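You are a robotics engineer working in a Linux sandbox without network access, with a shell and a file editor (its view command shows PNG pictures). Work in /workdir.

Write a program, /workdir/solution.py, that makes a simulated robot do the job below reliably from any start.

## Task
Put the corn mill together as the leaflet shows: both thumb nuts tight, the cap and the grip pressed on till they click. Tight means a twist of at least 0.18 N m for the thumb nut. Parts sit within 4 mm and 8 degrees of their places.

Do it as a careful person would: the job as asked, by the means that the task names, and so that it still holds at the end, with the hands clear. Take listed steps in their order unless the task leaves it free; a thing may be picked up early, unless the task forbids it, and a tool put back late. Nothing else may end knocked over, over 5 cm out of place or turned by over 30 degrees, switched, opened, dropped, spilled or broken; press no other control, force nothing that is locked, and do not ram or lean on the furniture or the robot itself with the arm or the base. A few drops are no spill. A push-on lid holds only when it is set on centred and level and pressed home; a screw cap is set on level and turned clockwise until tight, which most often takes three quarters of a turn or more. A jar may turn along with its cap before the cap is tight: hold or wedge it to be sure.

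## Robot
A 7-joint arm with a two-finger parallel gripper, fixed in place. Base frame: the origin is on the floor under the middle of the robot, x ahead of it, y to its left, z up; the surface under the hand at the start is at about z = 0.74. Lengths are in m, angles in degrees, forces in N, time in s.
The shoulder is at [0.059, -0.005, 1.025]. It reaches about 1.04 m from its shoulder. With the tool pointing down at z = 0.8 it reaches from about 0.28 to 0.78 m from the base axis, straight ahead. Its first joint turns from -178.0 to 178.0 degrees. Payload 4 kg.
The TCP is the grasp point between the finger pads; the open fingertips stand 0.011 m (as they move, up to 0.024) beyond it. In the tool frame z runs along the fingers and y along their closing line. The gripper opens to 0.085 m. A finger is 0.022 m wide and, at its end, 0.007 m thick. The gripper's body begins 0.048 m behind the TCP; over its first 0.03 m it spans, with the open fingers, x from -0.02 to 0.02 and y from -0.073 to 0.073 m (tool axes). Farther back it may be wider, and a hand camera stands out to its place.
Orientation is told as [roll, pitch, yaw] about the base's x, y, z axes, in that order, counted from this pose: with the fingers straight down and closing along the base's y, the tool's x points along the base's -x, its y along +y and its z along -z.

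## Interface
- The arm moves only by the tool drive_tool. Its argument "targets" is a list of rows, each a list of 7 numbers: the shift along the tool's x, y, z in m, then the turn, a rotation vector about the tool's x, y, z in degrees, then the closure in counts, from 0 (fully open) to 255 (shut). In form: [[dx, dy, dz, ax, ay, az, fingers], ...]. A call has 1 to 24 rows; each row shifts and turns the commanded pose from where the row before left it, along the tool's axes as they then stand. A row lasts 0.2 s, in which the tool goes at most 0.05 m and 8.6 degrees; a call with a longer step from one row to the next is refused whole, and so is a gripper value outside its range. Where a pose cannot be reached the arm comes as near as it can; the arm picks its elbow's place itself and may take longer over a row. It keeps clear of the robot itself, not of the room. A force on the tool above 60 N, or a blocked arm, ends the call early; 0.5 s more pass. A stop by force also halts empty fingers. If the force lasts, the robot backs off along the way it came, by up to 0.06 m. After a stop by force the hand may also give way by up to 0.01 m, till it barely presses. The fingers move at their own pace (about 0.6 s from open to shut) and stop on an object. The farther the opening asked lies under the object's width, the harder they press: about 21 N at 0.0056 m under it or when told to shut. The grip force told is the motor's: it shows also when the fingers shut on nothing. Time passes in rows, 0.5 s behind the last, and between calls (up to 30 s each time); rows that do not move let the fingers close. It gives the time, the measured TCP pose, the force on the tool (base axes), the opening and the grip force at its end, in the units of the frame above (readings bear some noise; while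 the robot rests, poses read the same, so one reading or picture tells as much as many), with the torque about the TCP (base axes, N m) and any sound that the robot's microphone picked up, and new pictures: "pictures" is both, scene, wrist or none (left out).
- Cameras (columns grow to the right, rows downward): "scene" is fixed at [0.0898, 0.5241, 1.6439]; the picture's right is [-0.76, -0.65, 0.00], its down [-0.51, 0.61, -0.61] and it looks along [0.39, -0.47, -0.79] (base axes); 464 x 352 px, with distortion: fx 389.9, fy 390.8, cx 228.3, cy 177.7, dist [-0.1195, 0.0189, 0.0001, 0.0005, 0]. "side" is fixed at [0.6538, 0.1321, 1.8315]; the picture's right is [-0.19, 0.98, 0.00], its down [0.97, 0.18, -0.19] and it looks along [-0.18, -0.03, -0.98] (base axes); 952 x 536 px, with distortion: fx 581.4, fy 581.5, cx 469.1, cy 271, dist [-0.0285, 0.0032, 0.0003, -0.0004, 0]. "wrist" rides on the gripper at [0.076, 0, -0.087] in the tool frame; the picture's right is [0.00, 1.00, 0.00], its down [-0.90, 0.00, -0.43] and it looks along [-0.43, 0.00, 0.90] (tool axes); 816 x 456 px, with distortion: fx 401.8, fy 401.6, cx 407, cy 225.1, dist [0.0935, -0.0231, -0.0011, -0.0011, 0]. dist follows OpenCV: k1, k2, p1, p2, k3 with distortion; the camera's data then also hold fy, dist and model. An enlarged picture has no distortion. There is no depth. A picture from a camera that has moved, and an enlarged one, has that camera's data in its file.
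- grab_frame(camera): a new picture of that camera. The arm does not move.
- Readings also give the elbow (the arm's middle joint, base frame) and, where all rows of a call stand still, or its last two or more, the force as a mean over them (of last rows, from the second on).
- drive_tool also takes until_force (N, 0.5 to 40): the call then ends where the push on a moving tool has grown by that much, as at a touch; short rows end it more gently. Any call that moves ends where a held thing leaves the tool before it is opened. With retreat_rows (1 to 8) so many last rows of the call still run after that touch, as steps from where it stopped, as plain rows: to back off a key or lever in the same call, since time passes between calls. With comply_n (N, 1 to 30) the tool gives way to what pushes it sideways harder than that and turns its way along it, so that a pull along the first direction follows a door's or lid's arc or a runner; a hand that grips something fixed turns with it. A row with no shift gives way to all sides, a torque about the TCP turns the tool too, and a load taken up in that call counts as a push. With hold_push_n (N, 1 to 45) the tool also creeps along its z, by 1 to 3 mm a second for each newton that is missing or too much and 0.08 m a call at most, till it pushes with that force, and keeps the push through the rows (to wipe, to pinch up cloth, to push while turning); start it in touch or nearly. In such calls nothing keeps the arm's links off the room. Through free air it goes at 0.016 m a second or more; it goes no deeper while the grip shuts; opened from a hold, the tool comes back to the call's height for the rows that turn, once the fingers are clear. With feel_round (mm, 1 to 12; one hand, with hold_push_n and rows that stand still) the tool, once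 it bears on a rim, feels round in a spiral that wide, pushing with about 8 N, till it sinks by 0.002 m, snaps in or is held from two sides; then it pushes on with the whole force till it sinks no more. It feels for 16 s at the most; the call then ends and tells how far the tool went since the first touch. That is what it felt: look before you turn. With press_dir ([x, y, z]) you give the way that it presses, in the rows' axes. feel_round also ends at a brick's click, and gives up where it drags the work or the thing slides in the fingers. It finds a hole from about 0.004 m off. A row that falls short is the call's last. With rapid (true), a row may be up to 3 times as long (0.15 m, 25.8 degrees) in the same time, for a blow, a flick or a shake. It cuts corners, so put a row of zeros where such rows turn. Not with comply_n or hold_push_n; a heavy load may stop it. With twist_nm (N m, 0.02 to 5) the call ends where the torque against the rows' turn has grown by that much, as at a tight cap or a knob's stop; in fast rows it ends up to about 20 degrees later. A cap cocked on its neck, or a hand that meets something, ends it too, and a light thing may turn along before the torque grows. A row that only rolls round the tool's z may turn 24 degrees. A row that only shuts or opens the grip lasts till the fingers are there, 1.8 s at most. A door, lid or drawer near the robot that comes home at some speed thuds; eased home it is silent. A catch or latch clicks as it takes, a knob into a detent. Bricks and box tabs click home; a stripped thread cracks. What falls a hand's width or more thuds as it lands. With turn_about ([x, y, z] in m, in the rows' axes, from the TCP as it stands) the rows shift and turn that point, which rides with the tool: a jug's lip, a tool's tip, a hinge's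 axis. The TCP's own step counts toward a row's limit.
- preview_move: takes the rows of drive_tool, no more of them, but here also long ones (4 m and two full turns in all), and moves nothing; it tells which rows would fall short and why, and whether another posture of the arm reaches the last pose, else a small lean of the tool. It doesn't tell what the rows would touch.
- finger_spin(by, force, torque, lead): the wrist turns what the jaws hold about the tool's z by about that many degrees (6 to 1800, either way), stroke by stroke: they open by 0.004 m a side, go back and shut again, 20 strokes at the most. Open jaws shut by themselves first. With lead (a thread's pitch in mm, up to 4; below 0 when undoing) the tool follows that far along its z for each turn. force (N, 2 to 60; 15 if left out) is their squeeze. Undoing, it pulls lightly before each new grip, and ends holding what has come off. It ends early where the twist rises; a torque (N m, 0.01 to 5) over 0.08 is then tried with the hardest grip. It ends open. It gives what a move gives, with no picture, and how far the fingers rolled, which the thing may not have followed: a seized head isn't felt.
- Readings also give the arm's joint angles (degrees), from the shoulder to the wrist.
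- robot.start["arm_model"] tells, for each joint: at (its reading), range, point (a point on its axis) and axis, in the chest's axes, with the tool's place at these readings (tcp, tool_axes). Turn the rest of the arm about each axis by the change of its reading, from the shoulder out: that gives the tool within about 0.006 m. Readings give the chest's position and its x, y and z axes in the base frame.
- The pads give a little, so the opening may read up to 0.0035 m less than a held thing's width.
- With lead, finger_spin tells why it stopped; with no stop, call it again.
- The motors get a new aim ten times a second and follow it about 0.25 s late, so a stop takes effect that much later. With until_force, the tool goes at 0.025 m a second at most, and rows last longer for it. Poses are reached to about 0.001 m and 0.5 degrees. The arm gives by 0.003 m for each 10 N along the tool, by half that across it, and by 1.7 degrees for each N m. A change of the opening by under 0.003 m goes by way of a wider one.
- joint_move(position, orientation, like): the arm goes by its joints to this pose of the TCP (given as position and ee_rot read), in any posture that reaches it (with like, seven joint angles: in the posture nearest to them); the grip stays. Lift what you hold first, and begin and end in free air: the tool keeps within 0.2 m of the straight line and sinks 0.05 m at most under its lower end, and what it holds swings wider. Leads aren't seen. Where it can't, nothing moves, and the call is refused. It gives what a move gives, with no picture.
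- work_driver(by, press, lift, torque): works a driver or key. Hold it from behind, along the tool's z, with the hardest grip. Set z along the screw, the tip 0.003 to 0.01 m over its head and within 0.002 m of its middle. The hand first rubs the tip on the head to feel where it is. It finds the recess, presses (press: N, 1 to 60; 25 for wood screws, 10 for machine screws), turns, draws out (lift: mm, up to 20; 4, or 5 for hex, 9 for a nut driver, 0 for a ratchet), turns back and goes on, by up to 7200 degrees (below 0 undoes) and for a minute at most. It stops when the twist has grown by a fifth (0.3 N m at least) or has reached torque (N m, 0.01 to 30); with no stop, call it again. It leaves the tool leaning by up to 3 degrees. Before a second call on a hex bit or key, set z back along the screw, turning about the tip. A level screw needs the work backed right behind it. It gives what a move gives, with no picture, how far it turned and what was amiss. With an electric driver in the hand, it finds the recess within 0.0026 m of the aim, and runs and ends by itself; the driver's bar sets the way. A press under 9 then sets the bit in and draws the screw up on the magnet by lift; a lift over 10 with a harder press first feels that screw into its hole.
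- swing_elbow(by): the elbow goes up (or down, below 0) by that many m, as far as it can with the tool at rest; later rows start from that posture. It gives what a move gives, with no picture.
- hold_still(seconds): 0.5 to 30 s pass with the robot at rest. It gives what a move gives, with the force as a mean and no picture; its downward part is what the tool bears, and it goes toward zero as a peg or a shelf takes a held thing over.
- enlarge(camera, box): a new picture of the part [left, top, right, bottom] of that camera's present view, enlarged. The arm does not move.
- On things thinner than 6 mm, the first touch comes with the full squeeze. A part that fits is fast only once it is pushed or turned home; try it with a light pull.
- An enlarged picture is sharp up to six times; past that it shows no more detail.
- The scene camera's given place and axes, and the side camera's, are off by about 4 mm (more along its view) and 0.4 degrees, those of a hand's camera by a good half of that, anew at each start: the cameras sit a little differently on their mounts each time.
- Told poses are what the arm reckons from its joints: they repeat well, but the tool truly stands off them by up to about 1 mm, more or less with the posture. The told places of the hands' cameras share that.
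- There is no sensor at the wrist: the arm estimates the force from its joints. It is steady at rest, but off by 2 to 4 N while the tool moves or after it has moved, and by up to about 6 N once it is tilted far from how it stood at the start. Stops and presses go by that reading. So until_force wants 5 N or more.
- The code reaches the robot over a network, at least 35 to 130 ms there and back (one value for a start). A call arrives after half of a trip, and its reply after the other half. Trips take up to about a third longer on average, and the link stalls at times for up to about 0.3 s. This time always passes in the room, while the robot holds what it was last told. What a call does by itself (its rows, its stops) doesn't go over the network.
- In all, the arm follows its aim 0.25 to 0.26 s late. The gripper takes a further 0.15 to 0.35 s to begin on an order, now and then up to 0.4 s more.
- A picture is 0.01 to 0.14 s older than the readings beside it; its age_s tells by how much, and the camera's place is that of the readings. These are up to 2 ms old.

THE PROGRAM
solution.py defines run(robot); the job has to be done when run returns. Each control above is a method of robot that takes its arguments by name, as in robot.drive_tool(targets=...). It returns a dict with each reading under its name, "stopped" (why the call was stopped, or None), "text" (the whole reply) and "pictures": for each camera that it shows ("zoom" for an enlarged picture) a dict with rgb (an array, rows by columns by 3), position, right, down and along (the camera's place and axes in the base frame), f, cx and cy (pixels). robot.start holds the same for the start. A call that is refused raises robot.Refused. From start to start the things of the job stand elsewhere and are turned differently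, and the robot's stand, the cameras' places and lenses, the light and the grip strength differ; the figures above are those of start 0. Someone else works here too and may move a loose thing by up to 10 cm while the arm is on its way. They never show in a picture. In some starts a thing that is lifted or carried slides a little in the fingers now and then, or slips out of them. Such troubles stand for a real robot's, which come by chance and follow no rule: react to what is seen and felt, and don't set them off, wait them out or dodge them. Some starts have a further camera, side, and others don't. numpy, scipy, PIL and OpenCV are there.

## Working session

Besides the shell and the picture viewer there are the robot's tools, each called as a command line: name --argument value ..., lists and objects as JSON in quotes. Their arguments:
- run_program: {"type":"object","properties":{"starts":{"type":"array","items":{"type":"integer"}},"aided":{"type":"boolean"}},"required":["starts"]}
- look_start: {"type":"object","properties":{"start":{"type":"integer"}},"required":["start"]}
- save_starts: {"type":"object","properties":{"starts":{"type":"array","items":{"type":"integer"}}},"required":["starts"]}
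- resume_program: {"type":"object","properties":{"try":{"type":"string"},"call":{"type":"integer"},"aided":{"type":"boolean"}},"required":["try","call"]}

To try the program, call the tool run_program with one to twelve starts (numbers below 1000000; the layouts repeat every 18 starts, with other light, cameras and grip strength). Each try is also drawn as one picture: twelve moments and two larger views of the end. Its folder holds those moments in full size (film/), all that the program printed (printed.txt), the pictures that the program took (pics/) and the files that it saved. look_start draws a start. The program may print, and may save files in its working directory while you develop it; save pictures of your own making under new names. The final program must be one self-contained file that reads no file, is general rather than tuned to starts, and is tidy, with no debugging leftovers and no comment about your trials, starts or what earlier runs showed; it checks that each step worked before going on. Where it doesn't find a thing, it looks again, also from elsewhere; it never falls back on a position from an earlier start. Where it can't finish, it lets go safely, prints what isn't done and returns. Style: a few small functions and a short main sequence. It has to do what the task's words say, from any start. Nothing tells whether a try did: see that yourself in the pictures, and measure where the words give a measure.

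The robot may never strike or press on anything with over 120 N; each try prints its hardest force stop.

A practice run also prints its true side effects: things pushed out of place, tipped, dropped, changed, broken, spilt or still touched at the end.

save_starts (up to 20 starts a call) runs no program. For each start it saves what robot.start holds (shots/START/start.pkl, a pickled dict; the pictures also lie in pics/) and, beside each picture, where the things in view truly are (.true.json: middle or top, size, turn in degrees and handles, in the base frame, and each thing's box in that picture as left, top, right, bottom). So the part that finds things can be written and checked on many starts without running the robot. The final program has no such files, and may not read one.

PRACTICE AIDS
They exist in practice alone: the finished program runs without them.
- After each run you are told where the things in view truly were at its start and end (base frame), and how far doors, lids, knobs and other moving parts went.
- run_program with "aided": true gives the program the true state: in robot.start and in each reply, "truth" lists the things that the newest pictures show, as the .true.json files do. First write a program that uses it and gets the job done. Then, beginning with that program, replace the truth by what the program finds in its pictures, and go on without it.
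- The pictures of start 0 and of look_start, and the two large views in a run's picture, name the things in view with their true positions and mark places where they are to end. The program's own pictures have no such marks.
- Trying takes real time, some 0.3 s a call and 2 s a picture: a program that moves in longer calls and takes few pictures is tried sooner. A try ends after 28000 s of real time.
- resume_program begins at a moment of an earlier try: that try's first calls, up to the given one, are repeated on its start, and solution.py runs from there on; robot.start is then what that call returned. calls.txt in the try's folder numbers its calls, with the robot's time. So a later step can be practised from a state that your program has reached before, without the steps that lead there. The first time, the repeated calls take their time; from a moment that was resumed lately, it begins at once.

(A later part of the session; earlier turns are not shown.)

```bash
cd /workdir && wc -l src/*.py my/*.py && cat src/00_head.py src/10_geom.py
```

```text
   10 src/00_head.py
  240 src/10_geom.py
  141 src/20_parts.py
  152 src/30_fit.py
  112 src/35_search.py
  138 src/40_arm.py
  126 src/50_bench.py
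   72 my/base.py
   27 my/c1.py
   17 my/c2.py
   14 my/d1.py
   16 my/data.py
    9 my/dev.py
   86 my/exp1.py
   41 my/exp2.py
   28 my/exp3.py
   38 my/exp4.py
   28 my/exp5.py
    9 my/exp6.py
   58 my/expbase.py
   13 my/mont.py
  108 my/params.py
    9 my/seed.py
   10 my/t1.py
   13 my/t2.py
   10 my/t3.py
   15 my/t4.py
   17 my/t5.py
   11 my/t6.py
   21 my/truth.py
    9 my/z.py
 1598 total
"""Puts the corn mill together."""
import functools
import itertools

import cv2
import numpy as np
from scipy.spatial import ConvexHull
from scipy.spatial.transform import Rotation


# ---------------------------------------------------------------- poses

X, Y, Z = np.eye(3)
MM = 1e-3


def unit(v):
    return v / (np.linalg.norm(v, axis=-1, keepdims=True) + 1e-12)


def turn(axis, degrees):
    return cv2.Rodrigues(unit(np.asarray(axis, float)) * np.radians(degrees))[0]


def rotvec(R):
    return Rotation.from_matrix(R).as_rotvec()


def angle_of(R):
    return np.degrees(np.arccos(np.clip((np.trace(R[:3, :3]) - 1) / 2, -1, 1)))


def between(a, b):
    return np.degrees(np.arccos(np.clip(unit(a) @ unit(b), -1, 1)))


def swing(a, b):
    """The shortest rotation that takes direction a to direction b."""
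    axis = np.cross(a, b)
    if np.linalg.norm(axis) < 1e-9:
        axis = np.cross(a, X if abs(a[0]) < 0.9 else Y)
    return turn(axis, between(a, b))


def pose(p=(0, 0, 0), R=np.eye(3)):
    T = np.eye(4)
    T[:3, :3], T[:3, 3] = R, p
    return T


def inverse(T):
    return pose(-T[:3, :3].T @ T[:3, 3], T[:3, :3].T)


def apply(T, points):
    return points @ T[:3, :3].T + T[:3, 3]


def shifted(T, by):
    return pose(T[:3, 3] + by, T[:3, :3])


def heading(v):
    return np.degrees(np.arctan2(v[1], v[0]))


def tilt_of(T):
    return between(T[:3, 2], Z)


def wrap(degrees, period=360):
    return (degrees + period / 2) % period - period / 2


# ---------------------------------------------------------------- solids (given in mm)

class Box:
    def __init__(self, x0, x1, y0, y1, z0, z1):
        self.low, self.high = np.array([x0, y0, z0]) * MM, np.array([x1, y1, z1]) * MM

    def distance(self, points):
        d = np.abs(points - (self.low + self.high) / 2) - (self.high - self.low) / 2
        return np.linalg.norm(np.maximum(d, 0), axis=-1) + np.minimum(d.max(-1), 0)

    def edges(self, gap):
        """Rows of: point, tangent, the normals of the two faces, crease flag, length."""
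        rows, axes = [], np.eye(3)
        for i, a, b in itertools.product(range(3), (-1, 1), (-1, 1)):
            j, k, size = (i + 1) % 3, (i + 2) % 3, self.high - self.low
            count = int(size[i] / gap + 0.73) or 1
            middle = (self.low + self.high + a * size * axes[j] + b * size * axes[k]) / 2
            for s in (np.arange(count) + 0.5) / count - 0.5:
                rows.append([*(middle + s * size * axes[i]), *axes[i], *(a * axes[j]), *(b * axes[k]), 1,
                             size[i] / count])
        return np.array(rows)


class Lathe:
    """A turned solid; its (radius, height) outline runs counter-clockwise."""

    def __init__(self, outline, x=0, y=0, R=np.eye(3), z=0):
        self.outline, self.T = np.array(outline, float) * MM, pose(np.array([x, y, z]) * MM, R)
        r, (z0, z1) = self.outline[:, 0].max(), (self.outline[:, 1].min(), self.outline[:, 1].max())
        corners = apply(self.T, np.array(list(itertools.product((-r, r), (-r, r), (z0, z1)))))
        self.low, self.high = corners.min(0), corners.max(0)

    def distance(self, points):
        local = apply(inverse(self.T), points)
        r, z = np.hypot(local[..., 0], local[..., 1]), local[..., 2]
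        square, inside = np.full(r.shape, np.inf), np.zeros(r.shape, bool)
        for (r0, z0), (r1, z1) in zip(self.outline, np.roll(self.outline, -1, 0)):
            if r0 or r1:
                t = np.clip(((r - r0) * (r1 - r0) + (z - z0) * (z1 - z0)) / ((r1 - r0) ** 2 + (z1 - z0) ** 2), 0, 1)
                square = np.minimum(square, (r - r0 - t * (r1 - r0)) ** 2 + (z - z0 - t * (z1 - z0)) ** 2)
                if z0 != z1:
                    inside ^= ((z0 > z) != (z1 > z)) & (r < r0 + (z - z0) * (r1 - r0) / (z1 - z0))
        return np.sqrt(square) * np.where(inside, -1, 1)

    def edges(self, gap):
        along = np.roll(self.outline, -1, 0) - self.outline
        normals, rows = unit(along[:, ::-1] * [1, -1]), []

        def spun(v, a):
            return np.stack([v[0] * np.cos(a), v[0] * np.sin(a), v[1] + 0 * a], 1)

        for i, (corner, step) in enumerate(zip(self.outline, along)):
            if corner[0]:
                count = max(12, int(2 * np.pi * corner[0] / gap))
                a = np.arange(count) * 2 * np.pi / count
                rows.append(np.c_[spun(corner, a), spun((1, 0), a + np.pi / 2), spun(normals[i - 1], a),
                                  spun(normals[i], a), np.full(count, normals[i - 1] @ normals[i] < 0.76),
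                                  np.full(count, 2 * np.pi * corner[0] / count)])
            if abs(normals[i, 0]) > 0.05 and corner[0] + abs(step[0]):
                count, a = int(np.linalg.norm(step) / gap + 0.73) or 1, np.radians(np.arange(0, 360, 9))
                for s in (np.arange(count) + 0.5) / count:
                    rows.append(np.c_[spun(corner + s * step, a), spun(unit(step), a),
                                      spun(normals[i], a - np.radians(4.5)), spun(normals[i], a + np.radians(4.5)),
                                      0 * a, 0 * a + np.linalg.norm(step) / count])
        rows = np.vstack(rows)
        rows[:, :12] = (rows[:, :12].reshape(-1, 4, 3) @ self.T[:3, :3].T).reshape(-1, 12)
        rows[:, :3] += self.T[:3, 3]
        return rows


class Link:
    """A bar with round ends that runs from a to b in the y-z plane."""

    def __init__(self, a, b, radius, half_width):
        self.a, self.b, self.radius, self.half = np.array(a) * MM, np.array(b) * MM, radius * MM, half_width * MM
        self.low = np.r_[-self.half, np.minimum(self.a, self.b) - self.radius]
        self.high = np.r_[self.half, np.maximum(self.a, self.b) + self.radius]

    def distance(self, points):
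        off, run = points[..., 1:] - self.a, self.b - self.a
        flat = np.linalg.norm(off - np.clip(off @ run / (run @ run), 0, 1)[..., None] * run, axis=-1) - self.radius
        side = np.abs(points[..., 0]) - self.half
        return np.hypot(np.maximum(flat, 0), np.maximum(side, 0)) + np.minimum(np.maximum(flat, side), 0)


def rod(radius, z0, z1, **place):
    return Lathe([(0, z0), (radius, z0), (radius, z1), (0, z1)], **place)


def tube(inner, outer, z0, z1):
    return Lathe([(inner, z0), (outer, z0), (outer, z1), (inner, z1)])


def hole(radius, x, z, side):
    """The edge rows of a round hole in a face that looks up (side 1) or down (side -1)."""
    a = np.radians(np.arange(0, 360, 20))
    c, s, o = np.cos(a), np.sin(a), np.zeros(len(a))
    return np.c_[(x + radius * c) * MM, radius * s * MM, o + z * MM, -s, c, o, o, o, o + side, o, o, o + side,
                 o + 1, o + 2 * np.pi * radius * MM / len(a)]


def seam(start, end, normal):
    """The edge rows of a straight mark on a face."""
    start, end = np.array(start) * MM, np.array(end) * MM
    count = int(np.linalg.norm(end - start) / (1.5 * MM) + 0.73)
    return np.array([[*(start + s * (end - start)), *unit(end - start), *normal, *normal, 1,
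                      np.linalg.norm(end - start) / count] for s in (np.arange(count) + 0.5) / count])


class Shape:
    """A union of solids, with samples of the edges that can show in a picture."""

    def __init__(self, solids, marks=(), gap=1.5):
        self.solids, self.marks, self.gap = solids, list(marks), gap * MM
        self.low = np.min([s.low for s in solids], 0)
        self.high = np.max([s.high for s in solids], 0)
        self.middle, self.radius = (self.low + self.high) / 2, np.linalg.norm(self.high - self.low) / 2

    def distance(self, points):
        return np.min([s.distance(points) for s in self.solids], 0)

    def edges(self):
        rows = np.vstack([s.edges(self.gap) for s in self.solids])
        free = [self.distance(rows[:, :3] + 0.4 * MM * rows[:, k:k + 3]) > 0.2 * MM for k in (6, 9)]
        return np.vstack([rows[free[0] & free[1]], *self.marks])

    def cloud(self):
        """Points spread over the surface."""
        parts = []
        for solid in self.solids:
            step = np.clip(np.linalg.norm(solid.high - solid.low) / 25, 2.5 * MM, 7 * MM)
            ranges = [np.linspace(a, b, int((b - a) / step) + 2) for a, b in zip(solid.low, solid.high)]
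            points = np.stack(np.meshgrid(*ranges), -1).reshape(-1, 3)
            points = points[np.abs(solid.distance(points)) < 0.6 * step]
            slope = np.stack([solid.distance(points + e) - solid.distance(points - e) for e in np.eye(3) * 1e-5], 1)
            parts.append(points - solid.distance(points)[:, None] * unit(slope))
        points = np.vstack(parts)
        return points[self.distance(points) > -0.5 * MM]

    def gap_to(self, points, limit):
        """The least distance to any of the points (in this shape's frame), up to the limit."""
        points = points[((points > self.low - limit) & (points < self.high + limit)).all(1)]
        for solid in self.solids:
            near = points[((points > solid.low - max(limit, 0)) & (points < solid.high + max(limit, 0))).all(1)]
            if len(near):
                limit = min(limit, solid.distance(near).min())
        return limit

    def hull(self):
        return self.cloud[ConvexHull(self.cloud).vertices]

    def hides(self, points, eye):
        """Which of the points (in this shape's frame) lie behind the shape as seen from the eye."""
        ray = unit(eye - points)
        t0, t1 = (self.low - points) / (ray + 1e-12), (self.high - points) / (ray + 1e-12)
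        at = np.maximum(np.minimum(t0, t1).max(1), 0.8 * MM)
        end = np.minimum(np.maximum(t0, t1).min(1), np.linalg.norm(eye - points, axis=1) - 30 * MM)
        hidden, live = np.zeros(len(points), bool), np.flatnonzero(at < end)
        while len(live):
            steps = np.minimum(at[live, None] + np.arange(8) * 1.5 * MM, end[live, None])
            d = self.distance(points[live, None] + steps[..., None] * ray[live, None])
            hidden[live] = d.min(1) < -0.15 * MM
            at[live] += 12 * MM + np.maximum(d[:, -1] - 1.5 * MM, 0)
            live = live[~hidden[live] & (at[live] < end[live])]
        return hidden

    def outline(self, eye):
        """The edge rows that show from an eye given in this shape's frame."""
        rows = self.edges
        ray = unit(eye - rows[:, :3])
        a, b = (ray * rows[:, 6:9]).sum(1), (ray * rows[:, 9:12]).sum(1)
        rows = rows[((a > 0) != (b > 0)) | ((rows[:, 12] > 0) & (np.maximum(a, b) > 0))]
        return rows[~self.hides(rows[:, :3], eye)]
```

```bash
cd /workdir && cat src/20_parts.py src/30_fit.py
```

```text
# ---------------------------------------------------------------- the mill's parts and the hand

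TABLE = 0.74
POST, CRANK_ARM = 68, 95

BODY = Shape([Box(-84.3, 84.3, -74.3, 74.3, 0, 12), Box(-81.7, 81.7, -65.7, 65.7, 74.3, 82),
              Box(-70, -30, -60, 60, 12, 74.3), Box(30, 70, -60, 60, 12, 74.3), Box(-30, 30, -60, 60, 56, 74.3),
              Box(-30, 30, 48, 60, 12, 56), tube(29, 35.9, 82, 92),
              *(rod(7, 82, 152.4, x=x) for x in (-POST, POST)), *(rod(3, 152.4, 171, x=x) for x in (-POST, POST))],
             gap=2.5)
DRAWER = Shape([Box(-27.8, -24.2, -33, 61, 0, 40), Box(24.2, 27.8, -33, 61, 0, 40), Box(-24.2, 24.2, 57.4, 61, 0, 40),
                Box(-24.2, 24.2, -33, -29.4, 0, 40), Box(-24.2, 24.2, -29.4, 57.4, 0, 4),
                Box(-27.8, 27.8, -41, -33, 0, 40),
                Lathe([(0, 0), (4, 0), (4, 9), (8.5, 10.3), (8.5, 19.3), (0, 19.3)], y=-41, z=20.5, R=turn(X, 90))], gap=2)
RING = Shape([tube(19.6, 28, 0, 25.5)])
SPINDLE = Shape([Lathe([(0, 0), (17.5, 0), (17.5, 2.7), (6, 28.2), (6, 99), (0, 99)]), Box(-3.8, 3.8, -3.8, 3.8, 99, 115),
                 rod(2.5, 115, 125.6)], gap=1.2)
HOPPER = Shape([Lathe([(29.3, 0), (32.3, 0), (32.3, 16.4), (50.4, 38.5), (50.4, 52), (47.1, 52), (47.1, 40),
                       (29.3, 17.5)])], gap=2)
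BAR = Shape([Box(-82, 82, -12, 12, 0, 10)], [hole(r, x, z, side) for r, x in ((6.5, 0), (3.6, POST), (3.6, -POST))
                                             for z, side in ((10, 1), (0, -1))])
NUT = Shape([tube(3.2, 13.6, 0, 15)], gap=1)
CRANK = Shape([Box(-12, 12, -12, -4.2, 0, 14), Box(-12, 12, 4.2, 12, 0, 14), Box(-12, -4.2, -4.2, 4.2, 0, 14),
               Box(4.2, 12, -4.2, 4.2, 0, 14), Box(12, 90, -6.6, 6.6, 0, 10), rod(11.6, 0, 10, x=CRANK_ARM),
               rod(3.5, 10, 30, x=CRANK_ARM)])
CAP = Shape([Lathe([(2.8, 0), (10.8, 0), (10.8, 13), (9.3, 16), (4.5, 18.6), (0, 19), (0, 12), (2.8, 12)])], gap=1)
GRIP = Shape([Lathe([(4, 0), (11.9, 0), (11.9, 23.5), (15, 27.5), (15, 35.7), (12.6, 39.2), (6, 41.7), (0, 42), (0, 22),
                     (4, 22)])], gap=1)
BOARD = Shape([Box(-125, 125, -125, 125, 0, 12)], gap=4)
LEAFLET = Shape([Box(-210, 210, 0, 4, 3, 303)], gap=5)

CAMERA = pose(np.array([75.6, 0, -87.6]) * MM, turn(Y, -25.49) @ turn(Z, 90))
OPEN = 85.2


def fingertip(width):
    """How far (mm) the fingertips stand beyond the TCP at this opening (mm)."""
    return np.sqrt(57 ** 2 - ((width - 11) / 2) ** 2) - 32.9


def pads(width):
    tip, inner = fingertip(width), width / 2
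    sides = [sorted([s * inner, s * (inner + 6.75)]) for s in (-1, 1)]
    return Shape([Box(-11, 11, *y, tip - 37.5, tip - 2.5) for y in sides],
                 [seam([11, y, tip - 37.5], [11, y, tip - 2.5], X) for y in (inner + 1.6, -inner - 1.6)], gap=1)


@functools.cache
def hand(width):
    tip, inner = fingertip(width), width / 2
    joint, heel = np.array([inner + 7.2, tip - 44.2]), np.array([inner + 25.1, tip - 50.7])
    knuckle = np.radians(-6.8 + 45.8 * (1 - width / OPEN))
    elbow = np.array([30.6 + 31.7 * np.cos(knuckle), -83.8 + 31.7 * np.sin(knuckle)])
    links = [((12.7, -77.3), joint, 6, 19.5), (joint, heel, 6.5, 9), (heel, elbow, 6.5, 13.5),
             (elbow, (30.6, -83.8), 6.5, 13.5)]
    solids = [Box(-20, 20, -38, 38, -100, -62), rod(43, -145, -82), rod(48, -340, -145),
              Box(40, 104, -25, 25, -135, -76), Box(0, 92, -55, 55, -215, -150)]
    for s in (-1, 1):
        solids += [Box(-11, 11, *sorted([s * inner, s * (inner + 7)]), tip - 37.5, tip),
                   Box(-7.5, 7.5, *sorted([s * (inner + 7), s * (inner + 13.5)]), tip - 44, tip - 7)]
        solids += [Link(np.multiply(a, (s, 1)), np.multiply(b, (s, 1)), r, half) for a, b, r, half in links]
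    return Shape(solids)


class Grasp:
    """Where the tool stands in a part's frame when it holds it."""

    def __init__(self, T, width, lean, cost):
        self.T, self.width, self.lean, self.cost = T, width, lean, cost


def grasps(width, low, high, spot=(0, 0), flat=0, wanted=12, cost=0.0, both=False, tips=None):
    """Grasps that close along the part's y on a face from height low to high, flat mm to each side of spot."""
    face = np.array([(x, z) for x in np.linspace(-flat, flat, 5) for z in np.linspace(low, high, 25)])
    found = []
    for lean, side, tip in itertools.product((0, 12, -12, 24, -24, 35, -35, 45, -45, 60, -60, 75, -75, 90, -90),
                                             (0, 4, -4, 7, -7), tips or np.arange(low - 2, high - 2, 2.0)):
        R = turn(Y, lean) @ DOWN
        end = np.array([0, 0, tip]) + side * R[:, 0]
        across, back = ((face - end[::2]) @ R[::2, k] for k in (0, 2))
        touching = face[(np.abs(across) < 10.5) & (back < -0.5) & (back > -35)]
        length = np.ptp(touching[:, 1]) if len(touching) else 0
        if length >= 0.38 * wanted and side * lean >= 0 and (lean or not side):
            T = pose((end + [*spot, 0] - fingertip(width) * R[:, 2]) * MM, R)
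            price = cost + 3 * max(0, 1 - length / wanted) + (lean / 30) ** 2 + abs(side) / 12 + 0.01 * (high - tip)
            found += [Grasp(T @ pose(R=turn(Z, a)), width, lean, price) for a in ((0, 180) if both else (0,))]
    return found


def sideways(found):
    """The same grasps for a part that is held along its x."""
    return [Grasp(pose(R=turn(Z, 90)) @ g.T, g.width, g.lean, g.cost) for g in found]


class Thing:
    """A thing on the table. period is the turn about its z that changes nothing; rests are the ways it can lie."""

    def __init__(self, name, shape, tint, period=360, rests=(), grasps=(), home=(0, 0, 0), entry=0, lean=0):
        """home is a part's place on the mill, entry how far over it the part is free, and lean how far the hand
        may lean while putting it there."""
        self.name, self.shape, self.tint, self.period, self.rests = name, shape, tint, period, [np.eye(3), *rests]
        self.grasps = sorted(grasps, key=lambda g: g.cost)
        self.home, self.entry, self.lean = pose(np.array(home) * MM), entry * MM, lean
        self.T, self.views, self.mounted = None, [], False

    @property
    def middle(self):
        return apply(self.T, self.shape.middle)

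    def alike(self, T):
        return [T @ pose(R=turn(Z, a)) for a in range(0, 360, self.period)]

    def resting(self, R, spot, level):
        """Its pose when it lies turned by R on a level, with its middle over the spot."""
        return pose(np.r_[(spot - R @ self.shape.middle)[:2], level - (self.shape.hull @ R[2]).min()], R)


def tipped(axis, *angles):
    return [turn(axis, a) for a in angles]


def mill_parts():
    """The loose parts, in the leaflet's order."""
    bar = [g for x in (0, 22, -22, 40, -40) for g in grasps(24, 0, 10, (x, 0), 9, 7, abs(x) / 40, True)]
    crank = grasps(24, 0, 14, (0, 0), 9, 10, both=True) + grasps(13.2, 0, 10, (32, 0), 9, 7, 1.0, True)
    return [Thing("drawer", DRAWER, "wood", 360, tipped(Y, 90, -90, 180),
                  sideways(grasps(56, 4, 40, (-30, 0), 8, 20, both=True)), (0, -26, 12), 0, 35),
            Thing("ring", RING, "grey", 15, tipped(Y, 90), grasps(55, 1, 25), (0, 0, 82), 16, 35),
            Thing("spindle", SPINDLE, "grey", 15, tipped(Y, 97),
                  grasps(12, 45, 98, wanted=20, tips=range(50, 90, 6)), (0, 0, 82), 32, 24),
            Thing("hopper", HOPPER, "copper", 15, tipped(Y, 65, 180),
                  grasps(3.3, 40, 52, (0, 48.8), wanted=10, both=True), (0, 0, 92), 122, 35),
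            Thing("bar", BAR, "red", 180, tipped(X, 90), bar, (0, 0, 152.4), 62, 35),
            *(Thing("nut", NUT, "brass", 15, tipped(Y, 90), grasps(28, 1, 14, wanted=10), (x, 0, 162.4), 16, 0)
              for x in (-POST, POST)),
            Thing("crank", CRANK, "grey", 360, [*tipped(X, 90, -90), turn(Y, 171)], crank, (0, 0, 181), 34, 35),
            Thing("cap", CAP, "brass", 15, tipped(Y, 90), grasps(22, 0, 13, wanted=9), (0, 0, 198.8), 20, 0),
            Thing("grip", GRIP, "brown", 15, tipped(Y, 84),
                  grasps(30, 27, 36, wanted=8, tips=range(10, 30, 3)), (CRANK_ARM, 0, 191), 27, 0)]


# ---------------------------------------------------------------- fitting shapes to pictures

class Mount:
    """The correction of the hand camera's told pose, and how well it is known."""

    def __init__(self):
        self.T, self.stiff = np.eye(4), np.diag(1 / spread(2.5, 0.3) ** 2)


class View:
    """An undistorted picture with its camera; covers are the posed shapes that may hide things in it."""

    def __init__(self, picture, mount, covers=()):
        right, down, along = (np.array(picture[k], float) for k in ("right", "down", "along"))
        R = Rotation.from_matrix(np.stack([right, down, along], 1)).as_matrix()
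        self.told, self.mount, self.covers = pose(picture["position"], R), mount, list(covers)
        self.rgb, self.f, self.centre = picture["rgb"], picture["f"], np.array([picture["cx"], picture["cy"]])
        self.size, self.slopes, self.sway = np.array(self.rgb.shape[1::-1]), {}, np.eye(4)

    @property
    def T(self):
        return self.told @ self.mount.T @ self.sway

    def project(self, points):
        local = apply(inverse(self.T), points)
        depth = np.maximum(local[..., 2], 1e-3)
        return local[..., :2] / depth[..., None] * self.f + self.centre, depth

    def on_level(self, pixels, z):
        ray = np.concatenate([(np.asarray(pixels) - self.centre) / self.f, np.ones(np.shape(pixels)[:-1] + (1,))], -1)
        ray, eye = ray @ self.T[:3, :3].T, self.T[:3, 3]
        return eye + ray * ((z - eye[2]) / np.minimum(ray[..., 2:], -0.05))

    def shows(self, points, others=(), margin=3):
        pixels, _ = self.project(points)
        seen = ((pixels > margin) & (pixels < self.size - 1 - margin)).all(1)
        for shape, T in [*self.covers, *others]:
            back, index = inverse(T), np.flatnonzero(seen)
            seen[index] = ~shape.hides(apply(back, points[index]), apply(back, self.T[:3, 3]))
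        return seen

    def slope(self, pixels, blur):
        """The colour's slopes along columns and rows at the pixels, per width of the blur."""
        if blur not in self.slopes:
            soft = cv2.GaussianBlur(np.log(self.rgb.astype(np.float32) + 25), (0, 0), blur)
            self.slopes[blur] = [cv2.Sobel(soft, -1, *d, scale=1000 * np.hypot(blur, 0.9)).astype(np.int16)
                                 for d in ((1, 0), (0, 1))]
        return [sample(g, pixels) / np.float32(8000) for g in self.slopes[blur]]


def sample(image, pixels):
    flat = pixels.reshape(-1, 2).astype(np.float32)
    padded = np.resize(flat, (len(flat) // 512 + 1, 512, 2))
    values = cv2.remap(image, padded, None, cv2.INTER_LINEAR, borderMode=cv2.BORDER_REPLICATE)
    return values.reshape(-1, *image.shape[2:])[:len(flat)].reshape(pixels.shape[:-1] + image.shape[2:])


def edge_strength(view, pixels, normal, blur, faint=0.03):
    gx, gy = view.slope(pixels, blur)
    nx, ny = normal[..., :1], normal[..., 1:]
    across, along = np.linalg.norm(gx * nx + gy * ny, axis=-1), np.linalg.norm(gy * nx - gx * ny, axis=-1)
    clean = np.maximum(across - 1.5 * along, 0)
    return across, clean ** 2 / (clean ** 2 + faint ** 2)


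def projected_edges(view, rows, T):
    pixels, depth = view.project(apply(T, rows[:, :3]))
    step = view.project(apply(T, rows[:, :3] + rows[:, 3:6] * MM))[0] - pixels
    weight = rows[:, 13] / MM * np.minimum(np.linalg.norm(step, axis=1) * depth / view.f / MM, 1)
    return pixels, unit(step[:, ::-1] * [1, -1]), depth, weight


class Matches:
    """The picture's edges that lie across from each visible edge sample of a posed shape."""

    def __init__(self, view, shape, T, reach, others=()):
        rows = shape.outline(apply(inverse(T), view.T[:3, 3]))
        whole = projected_edges(view, rows, T)[3].sum()
        self.view, self.rows = view, rows[view.shows(apply(T, rows[:, :3]), others)]
        self.pixels, self.normal, depth, self.weight = projected_edges(view, self.rows, T)
        self.share = self.weight.sum() / max(whole, 1e-9)
        self.scale = view.project(apply(T, shape.middle))[1] / view.f
        span = max(2.5 * reach / self.scale, 3)
        blur = 0.8 * 2 ** int(np.clip(np.log2(span / 7), 0, 2))
        steps = np.arange(-int(span / blur) - 1, int(span / blur) + 2) * blur
        normal = self.normal[:, None]
        raw, good = edge_strength(view, self.pixels[:, None] + steps[:, None] * normal, normal, blur)
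        a, b, c = raw[:, :-2], raw[:, 1:-1], raw[:, 2:]
        self.strength = good[:, 1:-1] * ((b > a) & (b >= c)) * (b / (raw.max(1, keepdims=True) + 1e-6)) ** 0.3
        self.offset = steps[1:-1] + blur * np.clip((c - a) / np.maximum(4 * b - 2 * a - 2 * c, 1e-6), -0.5, 0.5)

    def pull(self, T, width):
        """For each sample: how far (m) its edge lies off, and how sure that is."""
        moved = ((self.view.project(apply(T, self.rows[:, :3]))[0] - self.pixels) * self.normal).sum(1)
        off = (self.offset - moved[:, None]) * self.scale
        chance = self.strength * np.exp(-0.5 * (off / max(width, 0.8 * self.scale)) ** 2)
        total = chance.sum(1)
        return (chance * off).sum(1) / (total + 1e-9), total / (total + 0.15), chance.max(1, initial=0)

    def directions(self, T):
        """World points, and the unit moves of them that shift the samples across their edges."""
        points = apply(T, self.rows[:, :3])
        local = apply(inverse(self.view.T), points)
        across = np.c_[self.normal, -(self.normal * local[:, :2]).sum(1) / local[:, 2]]
        return points, (across * (self.view.f * self.scale / local[:, 2:])) @ self.view.T[:3, :3].T


def spread(shift, degrees):
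    return np.r_[np.broadcast_to(shift, 3) * MM, np.radians(np.broadcast_to(degrees, 3))]


def nudge(x):
    return pose(x[:3], cv2.Rodrigues(x[3:])[0])


def fit(shape, start, views, loose, reaches=(3, 1.5, 0.7, 0.4), others=(), axes=np.eye(3), learn=False):
    """Moves a shape from the start pose till its edges lie on those of the pictures.

    loose is the expected error of the start pose along and about the axes; with learn, the camera's
    mount is corrected too. Returns the pose and the share of edges that match."""
    frame, mount, mounted = pose(apply(start, shape.middle), axes), views[0].mount, views[0].mount.T
    sway = spread(0.25, 0.02) if len(views) > 1 else spread(1e-4, 1e-5)
    stiff = np.diag(1 / np.r_[loose, spread(1e-4, 1e-5), np.tile(sway, len(views))] ** 2)
    if learn:
        stiff[6:12, 6:12] = mount.stiff
    T, x = start, np.zeros(len(stiff))
    for reach in np.array(reaches) * MM:
        found = [Matches(view, shape, T, reach, others) for view in views]
        for width in reach * np.array([1.0, 1.0, 0.8, 0.7, 0.6]):
            H, g = stiff.copy(), -stiff @ x
            for i, m in enumerate(found):
                off, sure, _ = m.pull(T, width)
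                (points, across), eye = m.directions(T), m.view.T
                camera = -np.c_[across @ eye[:3, :3], np.cross(points - eye[:3, 3], across) @ eye[:3, :3]]
                J = np.c_[across @ axes, np.cross(points - apply(T, shape.middle), across) @ axes, camera, camera]
                w = m.weight * sure / (12 * max(width, 0.8 * m.scale) ** 2)
                index = np.r_[:12, 12 + 6 * i:18 + 6 * i]
                H[np.ix_(index, index)] += J.T @ (J * w[:, None])
                g[index] += J.T @ (w * off)
            x = x + 1.3 * np.linalg.solve(H, g)
            T = frame @ nudge(x[:6]) @ inverse(frame) @ start
            mount.T = mounted @ nudge(x[6:12] * learn)
            for i, view in enumerate(views):
                view.sway = nudge(x[12 + 6 * i:18 + 6 * i])
    if learn:
        mount.stiff = np.linalg.inv(np.linalg.inv(H)[6:12, 6:12] + np.diag(spread(0.1, 0.03) ** 2))
    matched = sum(m.weight @ m.pull(T, 0.5 * MM)[2] for m in found) / max(sum(m.weight.sum() for m in found), 1e-9)
    for view in views:
        view.sway = np.eye(4)
    return T, matched * min(1, max(m.share for m in found) / 0.2)
```

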